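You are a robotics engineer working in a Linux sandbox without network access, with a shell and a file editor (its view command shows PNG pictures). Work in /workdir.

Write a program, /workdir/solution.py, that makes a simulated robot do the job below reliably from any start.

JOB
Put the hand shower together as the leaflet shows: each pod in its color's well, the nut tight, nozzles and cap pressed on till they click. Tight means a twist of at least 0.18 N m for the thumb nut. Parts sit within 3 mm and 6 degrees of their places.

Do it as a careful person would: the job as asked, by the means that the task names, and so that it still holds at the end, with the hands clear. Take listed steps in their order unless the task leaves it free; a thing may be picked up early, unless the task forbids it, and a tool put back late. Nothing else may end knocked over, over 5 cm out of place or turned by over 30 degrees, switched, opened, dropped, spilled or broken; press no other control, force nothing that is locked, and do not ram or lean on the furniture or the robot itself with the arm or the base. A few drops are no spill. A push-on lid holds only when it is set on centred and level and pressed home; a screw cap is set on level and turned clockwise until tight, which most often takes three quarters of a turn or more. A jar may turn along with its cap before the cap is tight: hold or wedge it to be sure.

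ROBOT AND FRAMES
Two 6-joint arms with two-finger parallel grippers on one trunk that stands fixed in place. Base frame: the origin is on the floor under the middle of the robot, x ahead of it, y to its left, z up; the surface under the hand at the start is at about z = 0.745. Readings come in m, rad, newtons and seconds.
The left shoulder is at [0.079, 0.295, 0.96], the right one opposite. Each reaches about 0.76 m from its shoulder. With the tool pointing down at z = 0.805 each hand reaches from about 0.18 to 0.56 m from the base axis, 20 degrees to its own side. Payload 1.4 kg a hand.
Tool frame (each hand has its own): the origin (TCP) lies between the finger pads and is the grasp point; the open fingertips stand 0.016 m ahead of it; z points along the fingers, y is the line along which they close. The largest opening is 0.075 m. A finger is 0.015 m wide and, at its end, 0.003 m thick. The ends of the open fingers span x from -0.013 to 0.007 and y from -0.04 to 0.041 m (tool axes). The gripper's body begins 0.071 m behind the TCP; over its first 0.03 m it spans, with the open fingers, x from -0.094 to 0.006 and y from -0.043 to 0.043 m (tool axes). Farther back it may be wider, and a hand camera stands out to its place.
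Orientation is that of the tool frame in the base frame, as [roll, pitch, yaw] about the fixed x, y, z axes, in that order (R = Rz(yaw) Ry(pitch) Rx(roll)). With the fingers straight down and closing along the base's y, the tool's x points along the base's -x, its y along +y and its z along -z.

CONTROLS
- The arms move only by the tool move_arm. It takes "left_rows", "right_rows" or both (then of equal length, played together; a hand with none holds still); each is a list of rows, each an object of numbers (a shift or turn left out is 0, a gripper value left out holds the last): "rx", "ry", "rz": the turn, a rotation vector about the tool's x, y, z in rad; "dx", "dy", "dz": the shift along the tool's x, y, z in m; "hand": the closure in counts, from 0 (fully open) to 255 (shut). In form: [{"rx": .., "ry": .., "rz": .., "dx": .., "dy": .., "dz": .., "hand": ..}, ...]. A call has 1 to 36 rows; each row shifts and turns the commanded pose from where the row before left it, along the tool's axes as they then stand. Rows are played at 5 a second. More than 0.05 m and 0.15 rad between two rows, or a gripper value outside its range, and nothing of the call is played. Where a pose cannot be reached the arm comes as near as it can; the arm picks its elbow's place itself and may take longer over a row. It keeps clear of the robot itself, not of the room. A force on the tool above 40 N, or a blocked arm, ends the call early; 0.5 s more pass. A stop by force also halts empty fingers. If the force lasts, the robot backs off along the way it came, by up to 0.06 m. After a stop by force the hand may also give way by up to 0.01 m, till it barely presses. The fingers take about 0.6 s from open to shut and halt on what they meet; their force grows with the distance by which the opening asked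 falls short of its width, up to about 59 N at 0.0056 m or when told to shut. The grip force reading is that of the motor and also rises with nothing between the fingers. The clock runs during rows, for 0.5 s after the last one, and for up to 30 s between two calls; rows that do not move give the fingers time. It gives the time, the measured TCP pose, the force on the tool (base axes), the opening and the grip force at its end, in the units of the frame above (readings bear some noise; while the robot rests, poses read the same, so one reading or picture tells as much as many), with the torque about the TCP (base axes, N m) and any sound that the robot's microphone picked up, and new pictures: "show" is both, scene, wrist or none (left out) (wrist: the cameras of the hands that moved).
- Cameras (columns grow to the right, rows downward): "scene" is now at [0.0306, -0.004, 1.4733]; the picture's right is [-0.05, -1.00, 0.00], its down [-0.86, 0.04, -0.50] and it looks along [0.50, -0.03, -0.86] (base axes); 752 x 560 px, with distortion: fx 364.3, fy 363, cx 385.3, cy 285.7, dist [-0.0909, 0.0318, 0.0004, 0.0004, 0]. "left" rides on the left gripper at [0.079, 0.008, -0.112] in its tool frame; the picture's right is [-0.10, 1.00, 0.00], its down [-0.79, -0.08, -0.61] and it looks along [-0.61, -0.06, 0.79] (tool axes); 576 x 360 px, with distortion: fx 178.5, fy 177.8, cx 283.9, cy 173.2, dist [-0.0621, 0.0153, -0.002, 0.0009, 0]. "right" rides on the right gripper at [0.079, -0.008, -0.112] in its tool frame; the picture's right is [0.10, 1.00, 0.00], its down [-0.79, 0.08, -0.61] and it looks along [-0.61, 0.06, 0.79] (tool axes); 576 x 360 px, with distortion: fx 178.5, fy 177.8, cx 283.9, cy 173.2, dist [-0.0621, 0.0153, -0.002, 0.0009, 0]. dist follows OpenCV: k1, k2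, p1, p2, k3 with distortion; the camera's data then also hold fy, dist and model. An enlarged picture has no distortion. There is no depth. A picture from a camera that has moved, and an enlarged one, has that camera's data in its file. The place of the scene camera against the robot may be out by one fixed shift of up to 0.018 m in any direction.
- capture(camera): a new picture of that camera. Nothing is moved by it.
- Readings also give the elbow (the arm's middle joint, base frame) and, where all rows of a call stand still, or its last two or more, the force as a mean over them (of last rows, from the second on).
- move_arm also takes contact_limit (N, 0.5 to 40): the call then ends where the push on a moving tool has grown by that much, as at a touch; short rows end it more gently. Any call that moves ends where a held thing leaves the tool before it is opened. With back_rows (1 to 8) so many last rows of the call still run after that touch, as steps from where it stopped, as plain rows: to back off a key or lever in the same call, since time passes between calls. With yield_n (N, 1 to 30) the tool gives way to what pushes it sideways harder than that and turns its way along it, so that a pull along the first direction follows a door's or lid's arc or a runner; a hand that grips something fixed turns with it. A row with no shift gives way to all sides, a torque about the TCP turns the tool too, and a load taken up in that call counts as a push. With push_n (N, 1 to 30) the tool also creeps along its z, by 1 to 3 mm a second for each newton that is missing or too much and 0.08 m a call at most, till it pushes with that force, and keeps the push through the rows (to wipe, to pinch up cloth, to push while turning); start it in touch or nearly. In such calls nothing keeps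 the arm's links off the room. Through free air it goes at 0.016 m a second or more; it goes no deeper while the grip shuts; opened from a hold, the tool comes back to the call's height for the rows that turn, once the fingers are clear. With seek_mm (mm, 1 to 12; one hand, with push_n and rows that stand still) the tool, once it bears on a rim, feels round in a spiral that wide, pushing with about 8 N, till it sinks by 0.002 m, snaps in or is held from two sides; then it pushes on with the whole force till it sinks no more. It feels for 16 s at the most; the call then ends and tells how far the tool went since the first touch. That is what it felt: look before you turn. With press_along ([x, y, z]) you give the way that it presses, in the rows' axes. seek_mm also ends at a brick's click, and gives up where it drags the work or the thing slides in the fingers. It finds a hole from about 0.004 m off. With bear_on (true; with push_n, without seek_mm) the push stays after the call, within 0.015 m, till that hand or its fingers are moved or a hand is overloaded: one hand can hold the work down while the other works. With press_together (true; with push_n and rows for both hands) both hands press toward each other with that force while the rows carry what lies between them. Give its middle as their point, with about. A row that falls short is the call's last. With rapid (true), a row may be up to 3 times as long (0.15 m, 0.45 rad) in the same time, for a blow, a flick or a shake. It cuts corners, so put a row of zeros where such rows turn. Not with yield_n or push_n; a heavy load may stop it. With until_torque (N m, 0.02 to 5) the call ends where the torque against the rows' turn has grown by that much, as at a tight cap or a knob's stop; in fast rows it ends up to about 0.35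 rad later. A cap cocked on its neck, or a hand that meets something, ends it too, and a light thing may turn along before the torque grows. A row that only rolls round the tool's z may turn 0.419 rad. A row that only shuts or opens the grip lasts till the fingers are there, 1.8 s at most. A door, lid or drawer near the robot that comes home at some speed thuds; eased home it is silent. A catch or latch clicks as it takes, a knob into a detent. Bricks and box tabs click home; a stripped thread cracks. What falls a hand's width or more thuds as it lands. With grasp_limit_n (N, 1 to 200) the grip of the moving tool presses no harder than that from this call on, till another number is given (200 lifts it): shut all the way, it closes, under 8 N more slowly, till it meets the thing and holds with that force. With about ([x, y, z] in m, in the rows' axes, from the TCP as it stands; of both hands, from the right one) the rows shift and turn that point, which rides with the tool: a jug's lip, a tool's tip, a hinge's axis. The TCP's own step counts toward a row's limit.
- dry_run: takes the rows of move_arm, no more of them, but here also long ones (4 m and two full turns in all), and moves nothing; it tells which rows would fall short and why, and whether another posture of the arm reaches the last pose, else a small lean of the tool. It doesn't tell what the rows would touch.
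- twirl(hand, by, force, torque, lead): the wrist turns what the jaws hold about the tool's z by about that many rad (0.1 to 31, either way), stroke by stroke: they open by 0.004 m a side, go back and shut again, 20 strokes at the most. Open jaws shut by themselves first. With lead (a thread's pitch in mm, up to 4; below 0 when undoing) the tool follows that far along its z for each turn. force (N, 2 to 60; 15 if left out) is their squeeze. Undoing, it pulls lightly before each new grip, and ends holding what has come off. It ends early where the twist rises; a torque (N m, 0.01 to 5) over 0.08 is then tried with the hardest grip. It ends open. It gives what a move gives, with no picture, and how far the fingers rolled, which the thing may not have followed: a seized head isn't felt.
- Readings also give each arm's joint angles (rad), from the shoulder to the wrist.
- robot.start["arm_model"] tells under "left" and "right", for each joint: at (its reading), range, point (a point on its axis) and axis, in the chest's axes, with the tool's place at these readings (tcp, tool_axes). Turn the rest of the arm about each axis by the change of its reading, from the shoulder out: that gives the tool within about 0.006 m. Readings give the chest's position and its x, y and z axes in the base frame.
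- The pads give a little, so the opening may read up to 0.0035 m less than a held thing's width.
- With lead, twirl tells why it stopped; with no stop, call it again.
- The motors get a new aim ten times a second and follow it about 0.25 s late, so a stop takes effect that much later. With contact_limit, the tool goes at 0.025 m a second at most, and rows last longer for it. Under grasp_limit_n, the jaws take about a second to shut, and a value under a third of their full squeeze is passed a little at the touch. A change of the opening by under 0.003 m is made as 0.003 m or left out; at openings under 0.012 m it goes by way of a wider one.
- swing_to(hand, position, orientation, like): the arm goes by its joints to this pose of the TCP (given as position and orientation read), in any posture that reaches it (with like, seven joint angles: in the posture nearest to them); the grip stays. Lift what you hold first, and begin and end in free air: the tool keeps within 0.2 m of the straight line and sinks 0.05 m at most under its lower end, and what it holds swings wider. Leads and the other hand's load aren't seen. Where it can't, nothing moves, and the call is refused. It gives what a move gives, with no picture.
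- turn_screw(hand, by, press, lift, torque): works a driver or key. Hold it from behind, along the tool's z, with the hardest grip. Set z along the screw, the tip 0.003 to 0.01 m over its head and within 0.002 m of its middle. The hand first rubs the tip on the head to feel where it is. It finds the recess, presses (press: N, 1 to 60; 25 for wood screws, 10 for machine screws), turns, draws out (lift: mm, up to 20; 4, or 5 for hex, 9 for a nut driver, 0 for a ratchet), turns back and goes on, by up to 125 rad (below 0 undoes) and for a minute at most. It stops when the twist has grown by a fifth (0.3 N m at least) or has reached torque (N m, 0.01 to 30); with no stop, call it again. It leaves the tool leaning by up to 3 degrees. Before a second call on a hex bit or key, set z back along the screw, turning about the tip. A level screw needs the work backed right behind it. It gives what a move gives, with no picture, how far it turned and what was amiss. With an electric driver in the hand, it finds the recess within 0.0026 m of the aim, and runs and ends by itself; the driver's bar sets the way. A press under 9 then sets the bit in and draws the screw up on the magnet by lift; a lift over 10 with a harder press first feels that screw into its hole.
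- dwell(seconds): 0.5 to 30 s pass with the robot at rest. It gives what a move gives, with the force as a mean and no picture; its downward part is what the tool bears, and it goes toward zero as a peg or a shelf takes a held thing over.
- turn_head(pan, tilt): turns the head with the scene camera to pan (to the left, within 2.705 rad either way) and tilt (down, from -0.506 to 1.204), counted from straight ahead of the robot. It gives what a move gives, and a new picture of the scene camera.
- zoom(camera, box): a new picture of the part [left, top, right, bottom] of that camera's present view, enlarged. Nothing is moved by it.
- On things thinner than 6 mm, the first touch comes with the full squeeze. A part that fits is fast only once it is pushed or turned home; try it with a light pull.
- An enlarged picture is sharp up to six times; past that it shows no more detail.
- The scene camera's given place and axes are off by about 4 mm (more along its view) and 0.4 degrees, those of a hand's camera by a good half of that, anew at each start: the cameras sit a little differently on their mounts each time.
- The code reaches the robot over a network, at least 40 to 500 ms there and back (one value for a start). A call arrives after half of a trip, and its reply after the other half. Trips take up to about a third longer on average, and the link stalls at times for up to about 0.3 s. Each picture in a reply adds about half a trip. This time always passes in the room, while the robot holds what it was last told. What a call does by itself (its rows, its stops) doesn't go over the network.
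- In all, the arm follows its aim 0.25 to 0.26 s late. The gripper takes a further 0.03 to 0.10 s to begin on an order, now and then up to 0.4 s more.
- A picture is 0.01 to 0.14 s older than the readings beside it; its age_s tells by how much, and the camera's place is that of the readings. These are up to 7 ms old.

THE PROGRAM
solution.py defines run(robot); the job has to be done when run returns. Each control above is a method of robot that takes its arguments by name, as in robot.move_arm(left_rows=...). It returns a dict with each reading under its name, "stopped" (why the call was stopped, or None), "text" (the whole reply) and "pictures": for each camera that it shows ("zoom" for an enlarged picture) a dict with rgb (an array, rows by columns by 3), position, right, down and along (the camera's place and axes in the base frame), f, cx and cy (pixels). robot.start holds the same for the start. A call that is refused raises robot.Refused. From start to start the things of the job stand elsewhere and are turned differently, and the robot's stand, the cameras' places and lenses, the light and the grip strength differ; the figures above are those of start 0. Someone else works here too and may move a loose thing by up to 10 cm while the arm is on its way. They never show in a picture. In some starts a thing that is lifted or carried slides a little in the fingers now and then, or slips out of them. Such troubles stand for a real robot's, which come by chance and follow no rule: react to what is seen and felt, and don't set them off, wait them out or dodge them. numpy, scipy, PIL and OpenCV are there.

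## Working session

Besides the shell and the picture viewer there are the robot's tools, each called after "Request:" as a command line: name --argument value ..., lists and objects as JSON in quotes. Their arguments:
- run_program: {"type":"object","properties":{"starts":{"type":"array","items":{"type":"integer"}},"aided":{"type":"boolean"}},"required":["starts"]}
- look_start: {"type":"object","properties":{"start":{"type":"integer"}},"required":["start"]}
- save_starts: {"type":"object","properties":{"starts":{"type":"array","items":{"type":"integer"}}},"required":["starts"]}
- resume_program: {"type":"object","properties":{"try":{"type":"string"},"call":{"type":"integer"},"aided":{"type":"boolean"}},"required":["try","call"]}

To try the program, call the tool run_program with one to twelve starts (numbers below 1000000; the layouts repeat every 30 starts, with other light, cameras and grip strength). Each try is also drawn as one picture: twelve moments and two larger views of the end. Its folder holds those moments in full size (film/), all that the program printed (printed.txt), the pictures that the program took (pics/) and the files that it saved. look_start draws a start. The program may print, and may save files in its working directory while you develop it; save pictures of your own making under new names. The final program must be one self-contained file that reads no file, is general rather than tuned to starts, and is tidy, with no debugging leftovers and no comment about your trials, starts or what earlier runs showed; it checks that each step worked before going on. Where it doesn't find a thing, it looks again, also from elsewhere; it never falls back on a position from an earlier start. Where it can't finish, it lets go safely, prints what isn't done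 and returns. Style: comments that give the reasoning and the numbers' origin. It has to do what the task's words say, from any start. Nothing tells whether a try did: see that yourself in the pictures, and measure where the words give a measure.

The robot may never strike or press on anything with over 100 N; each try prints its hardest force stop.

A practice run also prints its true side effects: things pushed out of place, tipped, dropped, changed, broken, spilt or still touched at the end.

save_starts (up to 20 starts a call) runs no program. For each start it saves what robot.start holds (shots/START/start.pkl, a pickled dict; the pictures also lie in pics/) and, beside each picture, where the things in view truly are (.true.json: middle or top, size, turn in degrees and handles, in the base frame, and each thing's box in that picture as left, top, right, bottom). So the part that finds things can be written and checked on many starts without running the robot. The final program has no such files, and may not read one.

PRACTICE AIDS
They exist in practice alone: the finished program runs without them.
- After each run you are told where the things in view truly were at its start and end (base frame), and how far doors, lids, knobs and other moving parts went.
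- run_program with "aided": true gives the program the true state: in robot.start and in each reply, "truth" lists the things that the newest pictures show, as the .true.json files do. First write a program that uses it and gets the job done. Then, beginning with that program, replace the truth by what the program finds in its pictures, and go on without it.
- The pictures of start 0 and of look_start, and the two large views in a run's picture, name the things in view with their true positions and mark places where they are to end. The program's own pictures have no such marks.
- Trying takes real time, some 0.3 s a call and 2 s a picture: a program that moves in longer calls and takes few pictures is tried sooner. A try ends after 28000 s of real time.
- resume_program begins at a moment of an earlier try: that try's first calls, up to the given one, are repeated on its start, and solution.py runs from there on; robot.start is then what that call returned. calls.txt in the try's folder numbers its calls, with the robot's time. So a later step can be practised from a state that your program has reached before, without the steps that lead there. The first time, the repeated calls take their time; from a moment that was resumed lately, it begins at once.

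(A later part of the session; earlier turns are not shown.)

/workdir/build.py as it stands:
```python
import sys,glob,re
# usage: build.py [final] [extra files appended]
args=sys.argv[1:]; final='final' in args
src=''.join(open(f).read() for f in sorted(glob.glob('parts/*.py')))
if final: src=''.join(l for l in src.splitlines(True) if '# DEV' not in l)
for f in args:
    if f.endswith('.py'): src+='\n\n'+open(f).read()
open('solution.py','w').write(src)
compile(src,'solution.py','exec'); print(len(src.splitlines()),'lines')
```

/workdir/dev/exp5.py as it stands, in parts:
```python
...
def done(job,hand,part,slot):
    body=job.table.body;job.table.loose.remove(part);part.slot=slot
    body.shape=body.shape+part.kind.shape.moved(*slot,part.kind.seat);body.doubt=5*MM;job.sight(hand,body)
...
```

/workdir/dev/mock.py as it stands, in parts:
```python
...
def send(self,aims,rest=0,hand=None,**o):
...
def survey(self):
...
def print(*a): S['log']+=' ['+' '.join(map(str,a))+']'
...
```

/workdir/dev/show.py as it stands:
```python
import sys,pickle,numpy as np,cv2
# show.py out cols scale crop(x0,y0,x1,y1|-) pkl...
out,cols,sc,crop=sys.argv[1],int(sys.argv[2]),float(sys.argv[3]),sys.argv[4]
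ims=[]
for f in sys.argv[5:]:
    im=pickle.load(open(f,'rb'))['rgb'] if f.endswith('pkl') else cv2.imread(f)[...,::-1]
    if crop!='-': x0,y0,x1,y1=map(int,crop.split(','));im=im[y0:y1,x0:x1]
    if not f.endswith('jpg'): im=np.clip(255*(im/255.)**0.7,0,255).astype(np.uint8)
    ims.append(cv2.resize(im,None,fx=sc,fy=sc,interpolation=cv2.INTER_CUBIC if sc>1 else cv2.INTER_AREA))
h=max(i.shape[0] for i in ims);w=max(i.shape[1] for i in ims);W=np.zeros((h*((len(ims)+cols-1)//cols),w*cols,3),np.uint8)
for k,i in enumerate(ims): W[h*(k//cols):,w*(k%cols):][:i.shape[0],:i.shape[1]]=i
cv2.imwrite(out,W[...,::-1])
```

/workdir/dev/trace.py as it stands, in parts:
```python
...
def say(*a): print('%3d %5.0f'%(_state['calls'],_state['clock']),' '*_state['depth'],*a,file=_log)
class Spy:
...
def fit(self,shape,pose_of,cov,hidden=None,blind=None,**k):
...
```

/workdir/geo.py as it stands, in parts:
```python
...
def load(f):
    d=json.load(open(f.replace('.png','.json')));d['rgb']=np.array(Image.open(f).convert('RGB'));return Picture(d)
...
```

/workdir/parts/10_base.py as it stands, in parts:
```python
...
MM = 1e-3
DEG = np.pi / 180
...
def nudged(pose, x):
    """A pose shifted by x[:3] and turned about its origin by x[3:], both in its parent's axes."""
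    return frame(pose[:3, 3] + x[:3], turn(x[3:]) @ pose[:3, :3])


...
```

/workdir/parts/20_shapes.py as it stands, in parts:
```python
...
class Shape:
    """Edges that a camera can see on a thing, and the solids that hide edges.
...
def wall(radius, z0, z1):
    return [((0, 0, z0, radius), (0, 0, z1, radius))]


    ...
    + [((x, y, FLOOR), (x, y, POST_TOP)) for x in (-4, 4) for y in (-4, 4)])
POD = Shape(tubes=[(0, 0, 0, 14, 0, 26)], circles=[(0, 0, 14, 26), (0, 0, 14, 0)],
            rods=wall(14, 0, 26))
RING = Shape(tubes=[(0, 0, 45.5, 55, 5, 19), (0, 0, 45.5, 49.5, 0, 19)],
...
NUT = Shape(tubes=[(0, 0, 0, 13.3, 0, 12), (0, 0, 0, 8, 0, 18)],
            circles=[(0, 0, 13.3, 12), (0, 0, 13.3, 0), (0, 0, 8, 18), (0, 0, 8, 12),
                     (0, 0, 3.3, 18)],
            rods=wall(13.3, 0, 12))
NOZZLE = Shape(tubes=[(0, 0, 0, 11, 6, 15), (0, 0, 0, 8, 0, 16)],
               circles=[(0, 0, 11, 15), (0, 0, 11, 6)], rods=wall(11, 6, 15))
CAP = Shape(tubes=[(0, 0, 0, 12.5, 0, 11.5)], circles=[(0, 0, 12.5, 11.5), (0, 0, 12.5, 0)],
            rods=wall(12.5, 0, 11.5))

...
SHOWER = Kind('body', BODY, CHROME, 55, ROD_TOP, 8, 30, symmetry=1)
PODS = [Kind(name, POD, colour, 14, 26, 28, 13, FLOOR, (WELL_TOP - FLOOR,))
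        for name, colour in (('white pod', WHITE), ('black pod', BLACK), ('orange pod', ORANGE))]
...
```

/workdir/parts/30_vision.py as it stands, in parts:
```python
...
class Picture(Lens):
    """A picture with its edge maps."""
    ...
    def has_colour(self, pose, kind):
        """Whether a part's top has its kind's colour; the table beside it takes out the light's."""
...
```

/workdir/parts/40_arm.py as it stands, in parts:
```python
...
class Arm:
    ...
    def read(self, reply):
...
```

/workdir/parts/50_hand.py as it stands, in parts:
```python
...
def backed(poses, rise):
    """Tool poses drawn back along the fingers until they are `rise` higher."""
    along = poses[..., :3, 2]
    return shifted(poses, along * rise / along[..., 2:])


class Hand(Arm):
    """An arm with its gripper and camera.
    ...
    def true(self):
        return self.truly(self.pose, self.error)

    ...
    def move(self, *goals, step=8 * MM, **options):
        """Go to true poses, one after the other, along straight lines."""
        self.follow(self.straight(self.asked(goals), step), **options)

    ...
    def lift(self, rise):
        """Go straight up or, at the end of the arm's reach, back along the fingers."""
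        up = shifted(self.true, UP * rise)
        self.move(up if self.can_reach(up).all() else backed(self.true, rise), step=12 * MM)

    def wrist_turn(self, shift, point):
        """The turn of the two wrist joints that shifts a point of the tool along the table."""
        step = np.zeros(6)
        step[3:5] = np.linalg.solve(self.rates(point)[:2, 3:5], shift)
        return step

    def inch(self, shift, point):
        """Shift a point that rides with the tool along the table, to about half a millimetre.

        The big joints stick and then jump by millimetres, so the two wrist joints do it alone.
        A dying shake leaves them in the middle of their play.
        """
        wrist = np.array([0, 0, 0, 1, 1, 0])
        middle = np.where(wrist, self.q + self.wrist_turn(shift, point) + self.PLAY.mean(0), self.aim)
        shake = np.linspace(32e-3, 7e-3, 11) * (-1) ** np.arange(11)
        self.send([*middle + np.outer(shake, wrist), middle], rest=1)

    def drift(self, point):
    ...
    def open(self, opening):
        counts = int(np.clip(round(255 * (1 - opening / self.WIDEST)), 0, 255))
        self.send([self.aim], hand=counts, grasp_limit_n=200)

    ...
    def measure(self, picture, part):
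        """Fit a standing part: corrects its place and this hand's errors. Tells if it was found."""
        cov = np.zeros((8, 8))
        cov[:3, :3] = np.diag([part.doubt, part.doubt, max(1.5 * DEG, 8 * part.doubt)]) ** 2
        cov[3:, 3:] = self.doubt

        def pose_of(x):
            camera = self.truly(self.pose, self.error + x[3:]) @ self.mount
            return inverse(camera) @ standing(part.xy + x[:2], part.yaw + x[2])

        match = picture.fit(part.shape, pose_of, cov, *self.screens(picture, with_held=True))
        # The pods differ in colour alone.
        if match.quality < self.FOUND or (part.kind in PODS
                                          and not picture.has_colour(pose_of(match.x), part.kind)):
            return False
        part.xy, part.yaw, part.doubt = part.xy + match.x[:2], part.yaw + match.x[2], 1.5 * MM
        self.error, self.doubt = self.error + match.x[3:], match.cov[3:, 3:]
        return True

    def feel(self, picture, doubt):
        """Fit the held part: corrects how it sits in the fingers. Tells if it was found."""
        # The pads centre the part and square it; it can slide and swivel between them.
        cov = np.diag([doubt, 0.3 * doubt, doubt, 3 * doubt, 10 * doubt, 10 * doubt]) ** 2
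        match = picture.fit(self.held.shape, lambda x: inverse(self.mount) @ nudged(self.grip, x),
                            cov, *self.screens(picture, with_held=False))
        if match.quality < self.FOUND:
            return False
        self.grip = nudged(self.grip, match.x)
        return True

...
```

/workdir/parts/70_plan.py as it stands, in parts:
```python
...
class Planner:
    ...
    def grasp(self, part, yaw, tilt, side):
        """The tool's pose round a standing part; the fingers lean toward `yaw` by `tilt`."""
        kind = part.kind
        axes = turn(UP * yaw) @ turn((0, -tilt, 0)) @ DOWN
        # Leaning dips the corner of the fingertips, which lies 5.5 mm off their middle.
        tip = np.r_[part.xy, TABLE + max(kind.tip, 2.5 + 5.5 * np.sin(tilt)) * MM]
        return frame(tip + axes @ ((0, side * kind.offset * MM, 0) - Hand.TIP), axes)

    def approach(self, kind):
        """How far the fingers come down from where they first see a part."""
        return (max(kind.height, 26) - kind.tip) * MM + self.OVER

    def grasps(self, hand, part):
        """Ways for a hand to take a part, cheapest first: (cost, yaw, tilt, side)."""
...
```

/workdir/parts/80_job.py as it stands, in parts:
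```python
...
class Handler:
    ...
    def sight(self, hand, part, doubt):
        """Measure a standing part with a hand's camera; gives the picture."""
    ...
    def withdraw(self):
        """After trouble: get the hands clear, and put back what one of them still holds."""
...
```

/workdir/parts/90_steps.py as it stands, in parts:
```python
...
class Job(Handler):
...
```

View /workdir/v/a.png

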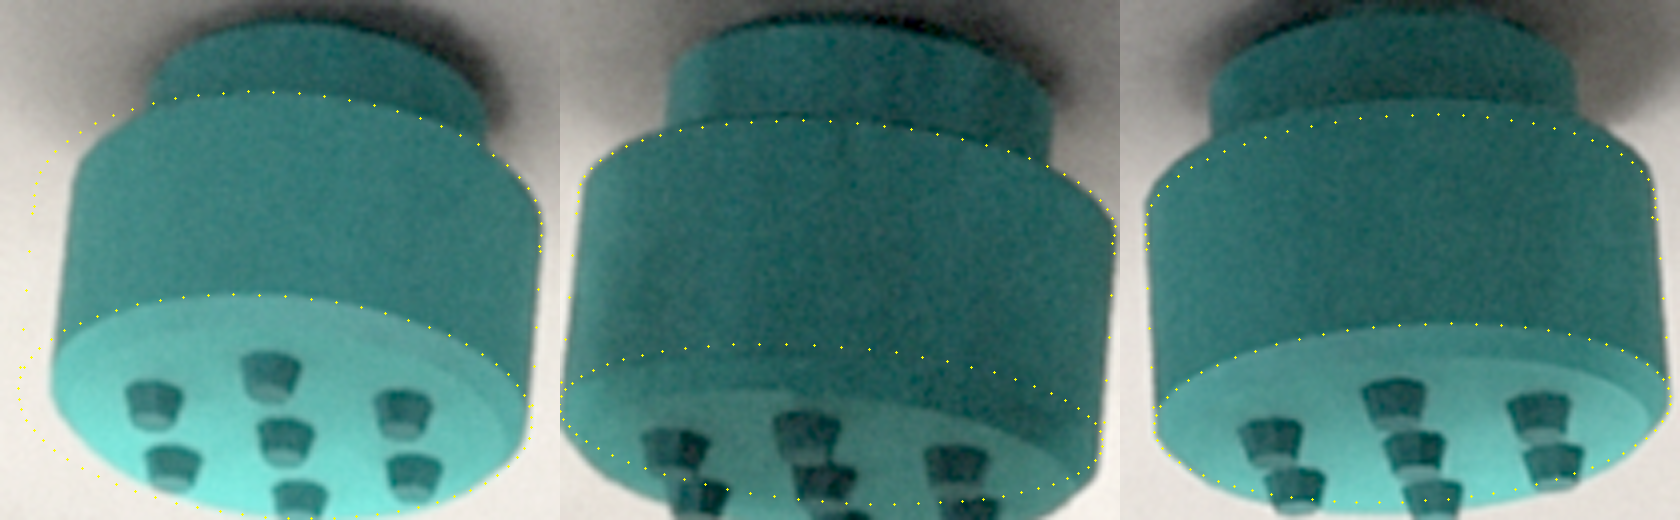

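```bash
cd /workdir && python3 - <<'E'
import re
p='parts/50_hand.py';s=open(p).read()
s=s.replace("""        # The pods differ in colour alone.
        if match.quality < self.FOUND or (part.kind in PODS
                                          and not picture.has_colour(pose_of(match.x), part.kind)):
            return False
""","""        if match.quality < self.FOUND:
            return False
""")
s=s.replace("""        wrist = np.array([0, 0, 0, 1, 1, 0])
        middle = np.where(wrist, self.q + self.wrist_turn(shift, point) + self.PLAY.mean(0), self.aim)
        shake = np.linspace(32e-3, 7e-3, 11) * (-1) ** np.arange(11)
        self.send([*middle + np.outer(shake, wrist), middle], rest=1)
""","""        middle = self.q + self.wrist_turn(shift, point) + self.PLAY.mean(0)
        shake = np.linspace(32e-3, 7e-3, 11) * (-1) ** np.arange(11)
        self.send([*middle + np.outer(shake, (0, 0, 0, 1, 1, 0)), middle], rest=1)
""")
open(p,'w').write(s)
E
cat > dev/e21.py <<'E'
def run(robot):
    job=Job(Spy(robot));job.survey();P=job.planner;Hand.FOUND=0.2
    first=True;done=set()
    for part in [job.table.body]+job.table.loose:
        if part.kind in done: continue
        ways=[(c-(w[1]>39*DEG)*100*(part.kind is not SHOWER),h,w) for h in job.hands for c,*w in P.grasps(h,part)]
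        if not ways: continue
        _,h,w=min(ways,key=lambda o:o[0]);done.add(part.kind)
        try:
            job.approach(h,part,w)
            if first:
                for o in set(job.hands)-{h}: o.error[:2]=h.error[:2]
                first=False;continue
            h.move(backed(P.grasp(part,*w),6*MM));job.sight(h,part,2.5*MM)
            say('VIEW',part.kind.name,w[1]/DEG)
            for s in ((3,0),(-3,2),(0,-2)):
                b=h.true[:3,3].copy();h.inch(np.array(s)*MM,Hand.TIP);say('  INCH',s,(h.true[:3,3]-b)*1e3)
            h.lift(0.04)
        except Trouble as t: say('trouble',t);job.withdraw()
E
python3 build.py dev/trace.py dev/e21.py
```

```text
1903 lines
```

Request:
run_program --starts '[90,103]'

```text
start 90: the program ran to its end; ended at 229 s after 106 calls; force stops 0; side effects: none; picture: runs/022_start90/film.png
truly, at the start (base frame, m): hand shower body middle [0.51, -0.078, 0.783], turned -82.0 degrees; white filter pod middle [0.305, 0.011, 0.758], turned -67.0 degrees; black filter pod middle [0.409, 0.202, 0.758], turned 65.0 degrees; orange filter pod middle [0.331, 0.173, 0.758], turned 130.0 degrees; spacer ring middle [0.6, 0.205, 0.754], turned 47.0 degrees; spreader plate middle [0.655, 0.383, 0.754], turned -4.0 degrees; rotor middle [0.378, 0.436, 0.752], turned -178.0 degrees; face plate middle [0.427, -0.378, 0.76], turned -101.0 degrees; spray nozzle middle [0.325, -0.051, 0.754], turned 175.0 degrees; spray nozzle middle [0.339, -0.186, 0.754], turned 107.0 degrees; spray nozzle middle [0.289, -0.168, 0.754], turned 170.0 degrees; spray nozzle middle [0.65, -0.096, 0.754], turned 117.0 degrees; thumb nut middle [0.307, -0.102, 0.754], turned -84.0 degrees; center cap middle [0.68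, -0.296, 0.752], turned -70.0 degrees; glass shade middle [0.37, -0.645, 0.775], turned -73.0 degrees; glass shade middle [0.545, -0.585, 0.775], turned -90.0 degrees
truly, at the end (base frame, m): hand shower body middle [0.51, -0.078, 0.783], turned -82.0 degrees; white filter pod middle [0.305, 0.011, 0.758], turned -67.0 degrees; black filter pod middle [0.409, 0.202, 0.758], turned 65.0 degrees; orange filter pod middle [0.331, 0.173, 0.758], turned 130.0 degrees; spacer ring middle [0.6, 0.205, 0.754], turned 47.0 degrees; spreader plate middle [0.655, 0.383, 0.754], turned -4.0 degrees; rotor middle [0.31, 0.432, 0.752], turned -177.0 degrees; face plate middle [0.427, -0.378, 0.76], turned -101.0 degrees; spray nozzle middle [0.325, -0.051, 0.754], turned 175.0 degrees; spray nozzle middle [0.339, -0.186, 0.754], turned 107.0 degrees; spray nozzle middle [0.289, -0.168, 0.754], turned 170.0 degrees; spray nozzle middle [0.65, -0.096, 0.754], turned 117.0 degrees; thumb nut middle [0.307, -0.102, 0.754], turned -84.0 degrees; center cap middle [0.68, -0.296, 0.752], turned -70.0 degrees; glass shade middle [0.37, -0.645, 0.775], turned -73.0 degrees

start 103: the program ran to its end; ended at 266 s after 113 calls; force stops 0; side effects: none; picture: runs/022_start103/film.png
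truly, at the start (base frame, m): hand shower body middle [0.556, -0.128, 0.783], turned -84.0 degrees; white filter pod middle [0.346, 0.224, 0.758], turned 38.0 degrees; black filter pod middle [0.467, 0.115, 0.758], turned -30.0 degrees; orange filter pod middle [0.433, -0.004, 0.758], turned 13.0 degrees; spacer ring middle [0.588, 0.172, 0.754], turned -78.0 degrees; spreader plate middle [0.533, 0.335, 0.754], turned -71.0 degrees; rotor middle [0.349, 0.105, 0.752], turned -156.0 degrees; face plate middle [0.575, -0.368, 0.76], turned -19.0 degrees; spray nozzle middle [0.424, -0.295, 0.754], turned 124.0 degrees; spray nozzle middle [0.669, -0.14, 0.754], turned -33.0 degrees; spray nozzle middle [0.668, 0.03, 0.754], turned 97.0 degrees; thumb nut middle [0.385, -0.078, 0.754], turned -57.0 degrees; center cap middle [0.426, -0.41, 0.752], turned 37.0 degrees
truly, at the end (base frame, m): hand shower body middle [0.556, -0.128, 0.783], turned -84.0 degrees; white filter pod middle [0.346, 0.224, 0.758], turned 38.0 degrees; black filter pod middle [0.467, 0.115, 0.758], turned -30.0 degrees; orange filter pod middle [0.433, -0.004, 0.758], turned 13.0 degrees; spacer ring middle [0.588, 0.172, 0.754], turned -78.0 degrees; spreader plate middle [0.533, 0.335, 0.754], turned -71.0 degrees; rotor middle [0.349, 0.105, 0.752], turned -156.0 degrees; face plate middle [0.575, -0.368, 0.76], turned -19.0 degrees; spray nozzle middle [0.424, -0.295, 0.754], turned 124.0 degrees; spray nozzle middle [0.682, -0.262, 0.754], turned 174.0 degrees; spray nozzle middle [0.669, -0.14, 0.754], turned -33.0 degrees; spray nozzle middle [0.668, 0.03, 0.754], turned 97.0 degrees; thumb nut middle [0.385, -0.078, 0.754], turned -57.0 degrees; center cap middle [0.426, -0.41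, 0.752], turned 37.0 degrees
```

```bash
cd /workdir && for n in 90 103; do grep "VIEW\|trouble\|measure" runs/022_start$n/log.txt | sed 's/dx.*err/err/' | cut -c1-100 | awk '/VIEW/{print prev2 " | " prev1 " | " $0} /trouble/{print} {prev2=prev1; prev1=$1 " " $(NF-6) " " $0}' | sed 's/  */ /g; s/measure//g' | cut -c1-260; done; grep -h INCH runs/022*/log.txt | sed 's/.*INCH//' | awk '{printf "%s;", $0} NR%3==0{print ""}'; F=$(for n in 90 103; do grep -B1 VIEW runs/022_start$n/log.txt | grep measure | awk -v n=$n '{printf "runs/022_start%s/fit/%03d.jpg ", n, $1}'; done); ./py dev/show.py v/a.png 5 0.62 - $F
```

```text
20 err 20 39  spreader plate q0.78 n300 err [ 1.2 4.4 -7.4 2.4 -0.7] | 22 err 22 41  spreader plate q0.68 n280 err [ 0.4 5.6 -7.6 2.2 -0.8] | 22 41 VIEW spreader plate 40.0
29 err 29 57  spacer ring q0.55 n484 err [ 0.8 7.3 -7.0 2.4 -0.2] | 31 err 31 60  spacer ring q0.56 n442 err [ 0.8 7.3 -6.9 2.4 -0.2] | 31 60 VIEW spacer ring 40.0
 38 76 trouble the rotor is not where it was
45 err 45 89  face plate q0.65 n528 err [ 2.7 2.0 -8.3 3.2 -0.0] | 47 err 47 91  face plate q0.66 n515 err [ 3.0 3.4 -8.6 3.3 -0.0] | 47 91 VIEW face plate 40.0
54 err 54 110  black pod q0.74 n161 err [ 4.4 -1.7 -11.4 4.2 -1.1] | 56 err 56 113  black pod q0.66 n161 err [ 5.7 -2.6 -12.6 3.6 -1.1] | 56 113 VIEW black pod 40.0
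63 err 63 128  orange pod q0.81 n160 err [ 6.5 -4.7 -11.7 4.0 -1.3] | 65 err 65 131  orange pod q0.70 n160 err [ 6.7 -5.0 -12.3 3.7 -1.3] | 65 131 VIEW orange pod 40.0
72 err 72 150  cap q0.49 n129 err [ 5.3 -1.9 -9.1 3.6 -1.3] | 74 err 74 153  cap q0.45 n129 err [ 6.1 -1.5 -9.6 3.8 -1.3] | 74 153 VIEW cap 40.0
20 err 20 40  spreader plate q0.80 n295 err [ 18.1 7.6 -14.5 5.1 -0.1] | 22 err 22 42  spreader plate q0.64 n279 err [ 18.6 7.6 -15.9 5.3 0.0] | 22 42 VIEW spreader plate 40.0
29 err 29 58  spacer ring q0.53 n486 err [ 18.8 9.5 -16.9 5.5 0.5] | 31 err 31 60  spacer ring q0.57 n450 err [ 18.9 10.0 -17.4 5.6 0.5] | 31 60 VIEW spacer ring 40.0
38 err 38 76  rotor q0.76 n371 err [ 18.5 16.0 -18.4 5.3 0.5] | 40 err 40 79  rotor q0.57 n370 err [ 18.9 17.3 -18.0 4.9 0.4] | 40 79 VIEW rotor 40.0
 (3, 0) [1.1 0.5 0.3]; (-3, 2) [-2.3  2.4 -1.2]; (0, -2) [-0.2 -1.3 -0.4];
 (3, 0) [1.4 0.8 0.8]; (-3, 2) [-1.9  2.3 -1.6]; (0, -2) [ 0.1 -1.1  0.3];
 (3, 0) [2.4 1.5 0.1]; (-3, 2) [-2.1  1.2 -1.5]; (0, -2) [-0.2 -0.7  0.1];
 (3, 0) [ 1.3 -0.2 -0.5]; (-3, 2) [-2.5  1.7 -1.1]; (0, -2) [-1.1 -1.5 -0.4];
 (3, 0) [1.9 2.4 0.2]; (-3, 2) [-2.1  2.7 -2.2]; (0, -2) [-0.6 -1.0  0.1];
 (3, 0) [ 0.9  1.2 -0.0]; (-3, 2) [-2.2  1.7 -2.0]; (0, -2) [-0.8 -1.0 -0.1];
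 (3, 0) [ 0.8  0.4 -1.0]; (-3, 2) [-2.3  1.1 -2.0]; (0, -2) [-1.2 -1.2 -0.5];
 (3, 0) [ 1.4  1.6 -0.4]; (-3, 2) [-2.3  1.6 -1.5]; (0, -2) [-0.8 -1.1 -0.3];
 (3, 0) [ 2.1  2.3 -0.1]; (-3, 2) [-3.3  1.4 -2.2]; (0, -2) [-0.5 -0.4  0.0];
 (3, 0) [ 2.8 -0.6 -0.7]; (-3, 2) [-2.6  0.2 -0.4]; (0, -2) [ 0.6 -0.7  1.1];
 (3, 0) [3.0 0.6 2.4]; (-3, 2) [-3.3  1.8 -2.0]; (0, -2) [-0.2 -1.3 -0.4];
 (3, 0) [2.0 0.0 1.5]; (-3, 2) [-1.2  0.8 -1.0]; (0, -2) [-0.6 -0.7 -0.3];
 (3, 0) [ 1.4 -0.0  1.7]; (-3, 2) [-2.0  1.9 -1.5]; (0, -2) [-0.2 -2.2  0.3];
 (3, 0) [3.2 0.6 2.6]; (-3, 2) [-2.8  1.2 -0.2]; (0, -2) [ 0.5 -2.4 -1.3];
 (3, 0) [2.2 0.6 2.0]; (-3, 2) [-2.4  0.7 -0.6]; (0, -2) [-0.7 -2.5 -2.0];
 (3, 0) [ 2.3 -0.1  2.8]; (-3, 2) [-2.9  1.7 -1.9]; (0, -2) [ 0.6 -2.0  0.5];
 (3, 0) [1.7 0.3 0.9]; (-3, 2) [-1.9  0.5 -0.8]; (0, -2) [-0.7 -1.2  0.1];
 (3, 0) [2.5 0.5 0.4]; (-3, 2) [-2.7  0.6 -0.8]; (0, -2) [-0.3 -1.0  0.5];
 (3, 0) [1.2 0.1 0.4]; (-3, 2) [-2.4  0.5 -1.0]; (0, -2) [-0.2 -1.5  0.3];awk: cmd. line:1: (FILENAME=- FNR=21) fatal: attempt to access field -1
awk: cmd. line:1: (FILENAME=- FNR=10) fatal: attempt to access field -1
```

View /workdir/v/a.png

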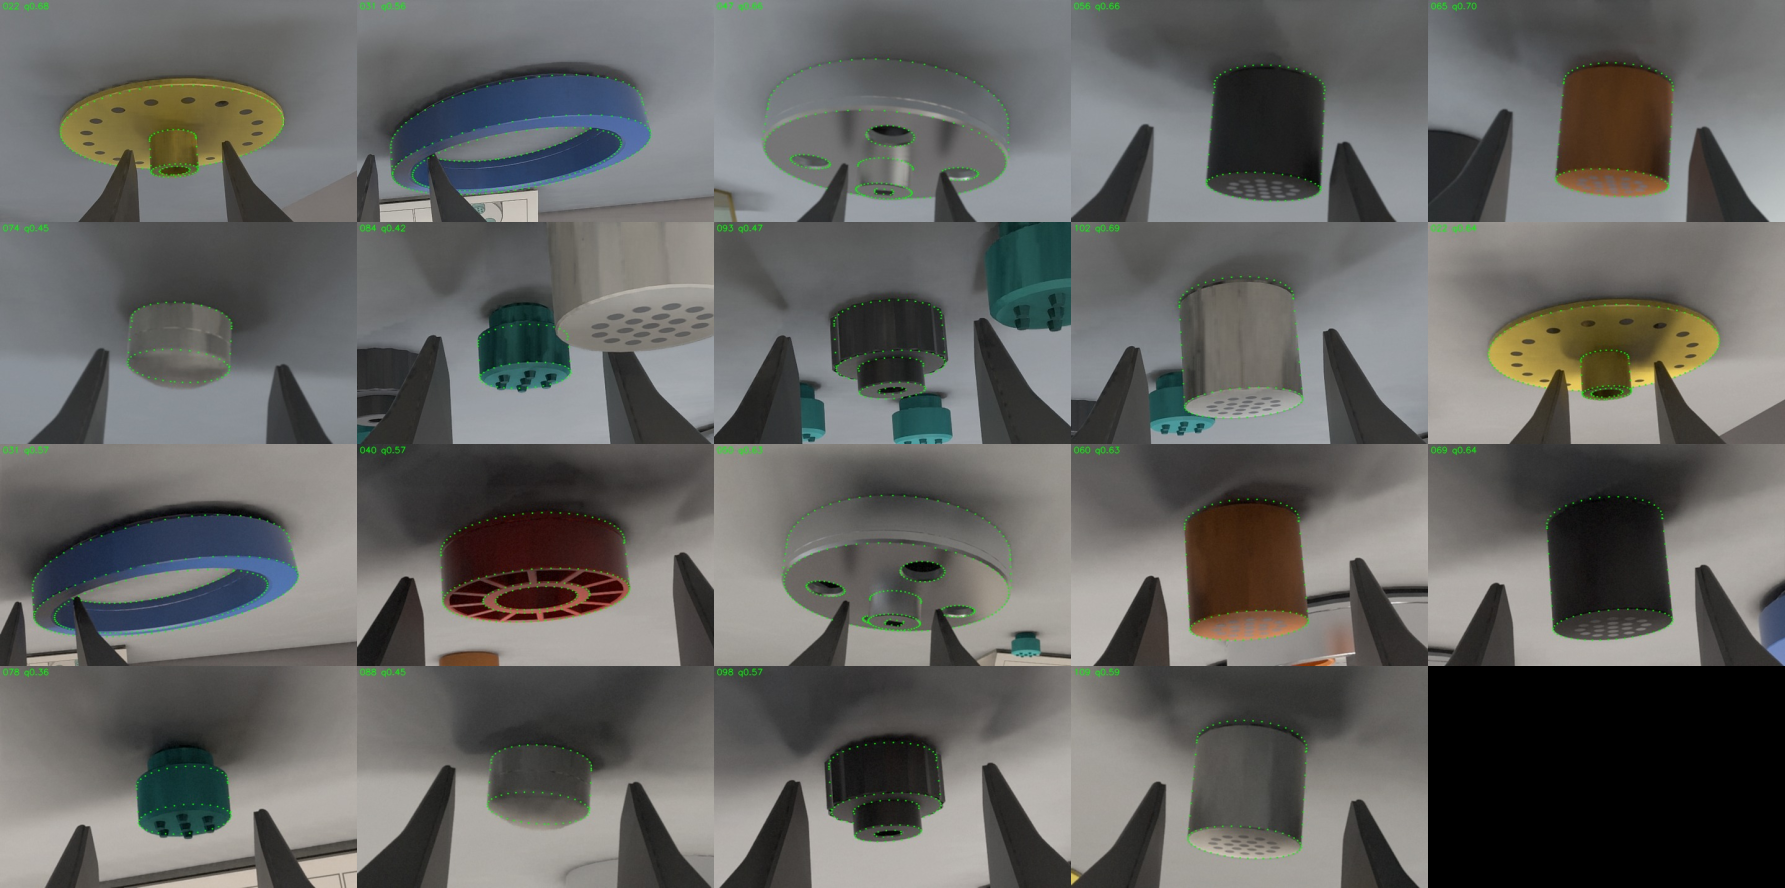

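```bash
cd /workdir && cat > dev/c6.py <<'E'
import glob,pickle,sys,re
exec(''.join(open(f).read() for f in sorted(glob.glob('/workdir/parts/*.py'))))
np.set_printoptions(precision=2,suppress=True,linewidth=200)
def views(word,runs,n=8):
    out=[]
    for d in sorted(sum((glob.glob('/workdir/runs/%s_*'%r) for r in runs),[])):
        for l in open(d+'/log.txt'):
            m=re.match(r'\s*(\d+)\s+\d+\s+measure ([\w ]*%s[\w ]*) q([\d.]+)'%word,l)
            if m and float(m[3])>0.25:
                p=pickle.load(open(d+'/fit/%03d.pkl'%int(m[1]),'rb'));r=p['rec'][0]
                out.append((p,r))
    out=out[::max(1,len(out)//n)][:n]
    return [[Picture(dict(rgb=p['rgb'],position=[0,0,0],right=[1,0,0],down=[0,1,0],along=[0,0,1],f=p['f'][0],fy=p['f'][1],cx=p['c'][0],cy=p['c'][1])),r['T'],r['T0']] for p,r in out]
def score(V,sh,wide=False):
    q=[]
    for v in V:
        pic,T=v[:2];s=(5 if wide else 1)*MM
        m=pic.fit(sh,lambda x:nudged(T,x),np.diag([s]*3+[.4*DEG]*3)**2,starts=6 if wide else 1);q.append(m.quality)
        if wide: v[1]=nudged(T,np.r_[m.x[:3],0,0,0])
    return np.array(q)
def opt(word,make,p0,free):
    V=views(word,['022'],6)+views(word,['020'],5);p=np.array(p0,float)
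    print(word,'before',score(V,make(*p),True))
    for step in (0.5,0.25):
        best=score(V,make(*p)).mean()
        for i in free:
            for sgn in (1,-1):
                while True:
                    t=p.copy();t[i]+=sgn*step;s=score(V,make(*t)).mean()
                    if s>best+0.001: best,p=s,t
                    else: break
        q=score(V,make(*p),True)
    print(p,q,flush=True)
w=sys.argv[1]
if w=='nozzle': opt(w,lambda r,z0,z1,rs,zs,r0:Shape(tubes=[(0,0,0,r,z0,z1),(0,0,0,rs,0,16)],circles=[(0,0,r,z1),(0,0,r0,z0),(0,0,rs,zs)],rods=[((0,0,z0,r0),(0,0,z1,r))]+wall(rs,zs,z0)),[11,5.25,15,8,0,11],[1,3,4,5,0])
if w=='pod': opt(w,lambda r,z0,z1,r1:Shape(tubes=[(0,0,0,r,z0,z1)],circles=[(0,0,r1,z1),(0,0,r,z0)],rods=wall(r,z0,z1)),[14,0.5,26,14],[1,3])
if w=='cap': opt(w,lambda r,z0,z1:Shape(tubes=[(0,0,0,r,z0,z1)],circles=[(0,0,r,z1),(0,0,r,z0)],rods=wall(r,z0,z1)),[12.5,0,11.5],[2])
if w=='nut': opt(w,lambda r,z1,r2,z2,r3,r0:Shape(tubes=[(0,0,0,r,0,z1),(0,0,0,r2,0,z2)],circles=[(0,0,r,z1),(0,0,r0,0),(0,0,r2,z2),(0,0,r2,z1),(0,0,r3,z2)],rods=wall(r,0,z1)+wall(r2,z1,z2)),[13.3,12,8,18,3.3,13.3],[0,1,2,4,5])
E
(./py dev/c6.py nozzle; ./py dev/c6.py cap) > /tmp/o1 2>&1 & (./py dev/c6.py pod; ./py dev/c6.py nut) > /tmp/o2 2>&1; wait; cat /tmp/o1 /tmp/o2;  ./py dev/show.py v/a.png 4 2.2 180,90,400,290 runs/022_start90/fit/0{72,74}.pkl runs/022_start103/fit/0{86,88}.pkl
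```

```text
nozzle before [0.72 0.57 0.75 0.56 0.83 0.62 0.47 0.8  0.83]
[11.    5.25 15.    8.    0.   11.  ] [0.72 0.57 0.75 0.56 0.83 0.63 0.47 0.8  0.83]
cap before [0.57 0.45 0.51 0.46 0.67 0.59 0.8  0.79 0.76]
[12.5  0.  11.5] [0.57 0.45 0.52 0.46 0.67 0.59 0.79 0.79 0.76]
pod before [0.74 0.71 0.68 0.78 0.69 0.74 0.87 0.59 0.8  0.78 0.71]
[14.    1.25 26.   14.  ] [0.88 0.73 0.81 0.71 0.85 0.86 0.89 0.68 0.84 0.8  0.72]
nut before [0.58 0.56 0.56 0.51 0.55 0.51 0.4  0.42 0.51]
[13.3 12.   8.  18.   3.3 12.3] [0.66 0.65 0.63 0.61 0.62 0.54 0.43 0.45 0.53]
```

View /workdir/v/a.png

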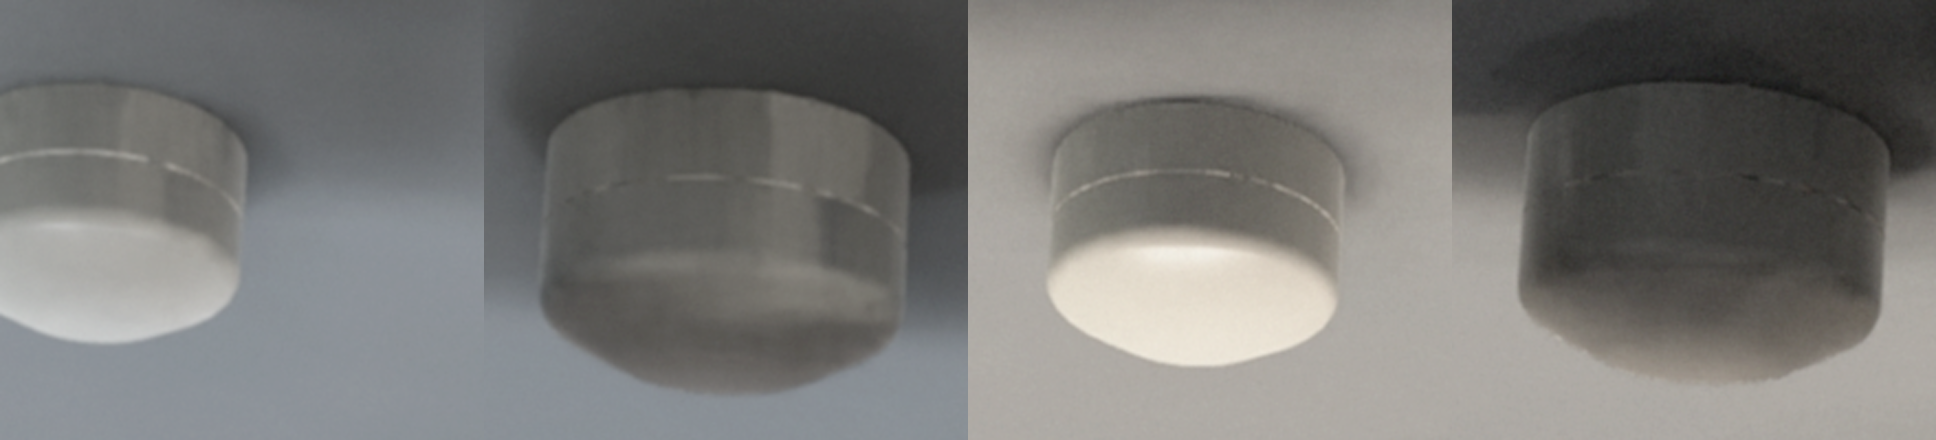

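```bash
cd /workdir && python3 - <<'E'
p='parts/20_shapes.py';s=open(p).read()
s=s.replace("""POD = Shape(tubes=[(0, 0, 0, 14, 0, 26)], circles=[(0, 0, 14, 26), (0, 0, 14, 0)],
            rods=wall(14, 0, 26))""","""POD = Shape(tubes=[(0, 0, 0, 14, 0, 26)], circles=[(0, 0, 14, 26), (0, 0, 14, 1.2)],
            rods=wall(14, 1.2, 26))""")
s=s.replace("""            circles=[(0, 0, 13.3, 12), (0, 0, 13.3, 0), (0, 0, 8, 18), (0, 0, 8, 12),
                     (0, 0, 3.3, 18)],
            rods=wall(13.3, 0, 12))
NOZZLE = Shape(tubes=[(0, 0, 0, 11, 6, 15), (0, 0, 0, 8, 0, 16)],
               circles=[(0, 0, 11, 15), (0, 0, 11, 6)], rods=wall(11, 6, 15))
CAP = Shape(tubes=[(0, 0, 0, 12.5, 0, 11.5)], circles=[(0, 0, 12.5, 11.5), (0, 0, 12.5, 0)],
            rods=wall(12.5, 0, 11.5))""","""            circles=[(0, 0, 13.3, 12), (0, 0, 13.3, 0.7), (0, 0, 8, 18), (0, 0, 8, 12),
                     (0, 0, 3.3, 18)],
            rods=wall(13.3, 0.7, 12) + wall(8, 12, 18))
NOZZLE = Shape(tubes=[(0, 0, 0, 11, 5.3, 15), (0, 0, 0, 8, 0, 16)],
               circles=[(0, 0, 11, 15), (0, 0, 11, 5.3), (0, 0, 8, 0)],
               rods=wall(11, 5.3, 15) + wall(8, 0, 5.3))
CAP = Shape(tubes=[(0, 0, 0, 12.5, 0, 11.5), (0, 0, 0, 7, 0, 14.5)],
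            circles=[(0, 0, 12.5, 11.5), (0, 0, 12.5, 0)], rods=wall(12.5, 0, 11.5))""")
open(p,'w').write(s)
E
cat > dev/c7.py <<'E'
exec(open('/workdir/dev/c6.py').read().split('w=sys.argv')[0])
for w,sh in (('nut',NUT),('cap',CAP)):
    V=views(w,['022'],6)+views(w,['020'],5);print(w,score(V,sh,True))
E
./py dev/c7.py; grep -h "inspect" runs/020_start*/log.txt | sed 's/.*inspect //; s/\[ */[/' | awk '{k=$1" "$2; sub(/ q.*/,"",k); a[k]=a[k] " | " $0} END{for(k in a){s=a[k]; gsub(k,"",s); gsub(/ n[0-9]+/,"",s); gsub(/model h/,"h",s); print k, s}}' | cut -c1-1300
```

```text
nut [0.56 0.56 0.53 0.5  0.54 0.5  0.39 0.42 0.49]
cap [0.61 0.48 0.55 0.47 0.67 0.59 0.8  0.79 0.76]
rotor  |  q0.71 [0.1 -0.4 -1.4  0.0] h 35.0 |  q0.61 [0.1  0.1  0.1 -0.0] h 35.0 |  q0.73 [-0.3  0.2  0.2 -0.0] h 35.0 |  q0.59 [-0.3 -0.1 -0.3 -0.0] h 35.0
cap  |  q0.88 [-0.1 -0.0  0.2 -0.0] h 77.5 |  q0.90 [0.1  0.1 -0.1  0.0] h 77.5
orange pod  |  q0.86 [0.3 -0.1 -0.6  0.0] h 6.0 |  q0.70 [-0.1 -0.5 -0.9 -0.0] h 6.0 |  q0.83 [-0.2  0.0 -1.1  0.0] h 6.0 |  q0.76 [0.0  0.1  0.1 -0.0] h 6.0
spreader plate  |  q0.81 [0.1 -0.0 -0.2  0.0] h 32.0 |  q0.77 [0.1  0.3  0.6 -0.0] h 32.0 |  q0.80 [0.2 -0.2 -0.4  0.0] h 32.0 |  q0.77 [0.4 -0.1  0.5 -0.0] h 32.0
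face plate  |  q0.69 [-0.0  0.0  0.0  0.1] h 36.0 |  q0.73 [-0.0 -0.0 -0.1 -0.0] h 36.0 |  q0.65 [-0.0 -0.0  0.0  0.0] h 36.0 |  q0.68 [-0.0 -0.0 -0.3  0.0] h 36.0 |  q0.64 [0.1 -0.1  0.1 -0.1] h 36.0 |  q0.72 [0.0  0.0 -0.0 -0.5] h 36.0 |  q0.70 [-0.1  0.0 -0.1  0.4] h 36.0 |  q0.78 [0.0 -0.0  0.0  0.0] h 36.0
black pod  |  q0.72 [0.1  0.1 -0.4  0.0] h 6.0 |  q0.52 [-0.0  0.1  0.3  0.0] h 6.0 |  q0.63 [-0.0  0.1 -0.1 -0.0] h 6.0 |  q0.72 [-0.1 -0.1 -1.1  0.0] h 6.0
thumb nut  |  q0.56 [0.2  0.0 -0.2  0.0] h 72.0 |  q0.56 [-0.0  0.0 -0.3  0.0] h 72.0 |  q0.56 [-0.0  0.0 -0.2  0.0] h 71.4 |  q0.55 [-0.1  0.2 -0.3  0.0] h 70.9 |  q0.53 [-0.1  0.1 -0.3  0.0] h 70.3 |  q0.53 [0.1  0.1 -0.3 -0.0] h 69.8 |  q0.55 [0.0  0.1 -0.2 -0.0] h 69.2 |  q0.54 [0.1  0.1 -0.2  0.0] h 68.7 |  q0.55 [0.1  0.1 -0.2 -0.0] h 68.1 |  q0.56 [0.2 -0.0 -0.2 -0.0] h 67.6 |  q0.57 [0.1  0.1 -0.1 -0.0] h 67.0 |  q0.58 [-0.0  0.1 -0.2  0.0] h 66.4 |  q0.58 [0.2 0.1 0.2 0.0] h 65.5 |  q0.51 [-0.0  0.1 -0.1  0.0] h 72.0 |  q0.51 [-0.0  0.1 -0.1  0.0] h 72.0 |  q0.49 [-0.0  0.1 -0.2  0.0] h 71.4 |  q0.49 [0.1  0.1 -0.2  0.0] h 70.9 |  q0.50 [-0.0  0.2 -0.1  0.0] h 70.3 |  q0.46 [-0.0  0.1 -0.1 -0.0] h 69.8 |  q0.48 [0.0 -0.0 -0.1 -0.0] h 69.2 |  q0.48 [-0.1 -0.1 -0.0 -0.0] h 68.7 |  q0.48 [0.0 -0.2 -0.2 -0.0] h 68.1 |  q0.53 [-0.0 -0.2 -0.2 -0.0] h 67.6 |  q0.52 [0.0 -0.1 -0.2 -0.0] h 67.0 |  q0.50 [-0.0  0.0 -0.2  0.0] h 66.4 |  q0.60 [-0.1  0.0  0.1  0.0] h 65.5 |  q0.56 [-0.2  0.2  0.4 -0.0] h 72.0 |  q0.55 [0.0  0.0  0.1 -0.0] h 72.0 |  q0.57 [-0.1 -0.1  0.2 -0.0] h 71.4 |  q0.56 [-0.2  0.0  0.3 -0.0] h 70.9 |  q0.55 [-0.1  0.1  0.0 -0.0] h 70.3 |  q0.53 [-0.1  0.1  0.0 -0.0] h 69.8 |  q0.53 [-0.2 -0.0  0.1 -0.0] h 69.2 |  q0.53 [-0.4  0.0  0.2 -0.0] h 68.7 |  q0.53 [-0.
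spacer ring  |  q0.59 [-0.3 -0.8 -0.9  0.0] h 17.0 |  q0.65 [-0.0  0.1 -0.3 -0.0] h 17.0 |  q0.66 [0.0  0.2 -0.5 -0.0] h 17.0 |  q0.60 [-0.2 -0.0  0.1  0.0] h 17.0
nozzle  |  q0.81 [0.0 -0.2  0.9 -0.0] h 48.0 |  q0.78 [-0.1 -0.1  0.5  0.0] h 48.0 |  q0.64 [0.1 -0.1  2.9 -0.0] h 48.0 |  q0.23 [0.3 -0.2  4.0  0.0] h 48.0 |  q0.77 [0.0 -0.1  0.3 -0.0] h 48.0 |  q0.78 [0.0 0.0 0.1 0.0] h 48.0 |  q0.88 [-0.1 -0.1  0.6 -0.0] h 48.0 |  q0.83 [0.0 -0.2  0.2 -0.0] h 48.0 |  q0.80 [-0.1  0.1  0.3  0.0] h 48.0 |  q0.82 [0.2 -0.1  0.3  0.0] h 48.0
white pod  |  q0.61 [-0.0  0.1 -0.3 -0.0] h 6.0 |  q0.79 [0.1  0.2 -0.1 -0.0] h 6.0 |  q0.80 [-0.0  0.1  0.0 -0.0] h 6.0 |  q0.69 [-0.2  0.2 -0.5 -0.0] h 6.0 |  q0.79 [-0.1 -0.5 -0.6  0.0] h 6.0
```

```bash
cd /workdir && for n in 91 103 107 90; do echo == $n; grep " roll \|STOPPED.*torque" runs/020_start$n/log.txt | sed 's/STOPPED.*/STOP/; s/tcp.*F\[/F[/; s/ w .*//' | awk '{$1="";$2=""; print}' | sed 's/roll//; s/twist//; s/F\[.* \([-0-9.]*\)\]/F\1/; s/Mz //; s/ h / h/' | tr '\n' ';' | sed 's/  */ /g' | cut -c1-2600; echo; done
```

```text
== 91
 -100 -0.02 h71.4 F4.5 0.03; -100 0.04 h70.9 F4.0 0.07; -100 0.02 h70.3 F4.0 0.07; -100 -0.01 h69.8 F3.9 0.06; -100 0.02 h69.2 F4.2 0.09; -100 0.00 h68.7 F5.3 0.07; -100 0.00 h68.1 F4.3 0.07; -100 -0.02 h67.6 F4.4 0.05; -100 -0.01 h67.0 F4.9 0.06; -100 0.01 h66.4 F4.4 0.08; 75 0.01 h66.4 F9.8 0.08; 50 0.01 h66.3 F9.4 0.08; 25 0.01 h66.2 F10.3 0.08; 0 -0.04 h66.2 F8.0 0.03; -25 0.00 h66.1 F7.3 0.07; -50 0.00 h66.0 F6.1 0.07; -75 0.09 h66.0 F6.1 0.16; -81 0.10 h65.9 F4.3 0.17; -87 0.15 h65.9 F7.6 0.22; -93 0.15 h65.9 F6.3 0.22; -99 0.22 h65.9 F7.7 0.29; -100 0.23 h65.9 F4.1 0.30; STOP; 93 0.10 h65.9 F0.7 0.00; STOP; 91 0.10 h65.9 F0.3 0.01; STOP; 87 0.10 h65.9 F0.7 -0.01; STOP; 85 0.10 h65.8 F0.1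 -0.01; STOP; 83 0.10 h65.8 F0.2 0.00; STOP; 81 0.10 h65.8 F0.6 0.04; STOP; 79 0.10 h65.8 F1.5 0.02; STOP; 76 0.10 h65.8 F1.7 0.02; STOP; 74 0.10 h65.8 F2.5 0.06; STOP; 73 0.10 h65.8 F1.9 0.09; STOP; 97 0.10 h65.8 F0.7 -0.02; STOP; 95 0.10 h65.8 F0.2 0.03; STOP; 93 0.10 h65.8 F0.3 0.01; STOP; 91 0.10 h65.8 F0.5 0.01; STOP; 88 0.10 h65.8 F-0.4 -0.02; 82 0.18 h65.8 F12.1 0.23; 76 0.28 h65.7 F13.2 0.33; 70 0.52 h65.7 F14.1 0.57;

== 103
 -100 -0.01 h71.4 F4.3 0.04; -100 0.03 h70.9 F4.7 0.07; -100 -0.01 h70.3 F3.3 0.05; -100 -0.04 h69.8 F3.4 0.01; -100 -0.00 h69.2 F3.9 0.04; -100 0.00 h68.7 F3.5 0.04; -100 0.01 h68.1 F3.4 0.05; -100 0.02 h67.6 F4.6 0.06; -100 0.03 h67.0 F3.4 0.07; -100 -0.03 h66.4 F4.4 0.02; 75 0.07 h66.4 F6.3 0.11; 50 -0.00 h66.3 F5.7 0.04; 25 0.03 h66.2 F5.8 0.07; 0 0.03 h66.2 F6.1 0.07; -25 0.04 h66.1 F4.0 0.08; -50 0.01 h66.0 F5.3 0.05; -75 0.12 h66.0 F3.1 0.17; STOP; -77 0.10 h66.0 F-0.6 0.01; STOP; -80 0.10 h65.9 F-0.6 -0.02; -86 0.21 h65.9 F7.8 0.25; -92 0.27 h65.9 F8.3 0.31; -98 0.30 h65.9 F8.9 0.35;

== 107
 -100 0.00 h71.4 F3.2 0.05; -100 -0.04 h70.9 F4.5 0.01; -100 -0.01 h70.3 F3.9 0.02; -100 0.04 h69.8 F4.3 0.06; -100 0.07 h69.2 F2.9 0.11; -100 0.03 h68.7 F3.3 0.08; -100 0.02 h68.1 F4.2 0.07; -100 0.02 h67.6 F3.9 0.08; -100 -0.01 h67.0 F3.5 0.06; -100 0.01 h66.4 F3.7 0.07; 75 0.01 h66.4 F6.2 0.07; 50 0.01 h66.3 F6.7 0.07; 25 -0.01 h66.2 F5.3 0.05; 0 -0.01 h66.2 F5.8 0.05; -25 -0.01 h66.1 F4.6 0.06; -50 -0.06 h66.0 F4.3 0.01; -75 0.11 h66.0 F3.5 0.18; -81 0.22 h65.9 F4.3 0.28; -87 0.23 h65.9 F5.3 0.30; -93 0.32 h65.9 F6.0 0.38;

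== 90
 -100 0.00 h71.4 F4.8 0.05; -100 0.00 h70.9 F4.9 0.05; -100 0.01 h70.3 F6.0 0.06; -100 0.00 h69.8 F4.8 0.05; -100 -0.01 h69.2 F5.1 0.04; -100 -0.01 h68.7 F5.9 0.04; -100 0.01 h68.1 F4.8 0.06; -100 0.01 h67.6 F4.5 0.06; -100 -0.01 h67.0 F3.8 0.04; -100 0.02 h66.4 F5.5 0.07; 75 -0.03 h66.4 F5.8 0.02; 50 -0.02 h66.3 F5.5 0.03; 25 0.02 h66.2 F6.1 0.07; 0 -0.01 h66.2 F5.6 0.04; -25 -0.01 h66.1 F5.5 0.04; -50 0.03 h66.0 F5.7 0.08; -75 0.09 h66.0 F6.3 0.14; -81 0.11 h65.9 F6.5 0.16; -87 0.17 h65.9 F6.7 0.22; -93 0.23 h65.9 F8.8 0.28; -99 0.26 h65.9 F8.7 0.31; -100 0.29 h65.9 F8.5 0.34;
```

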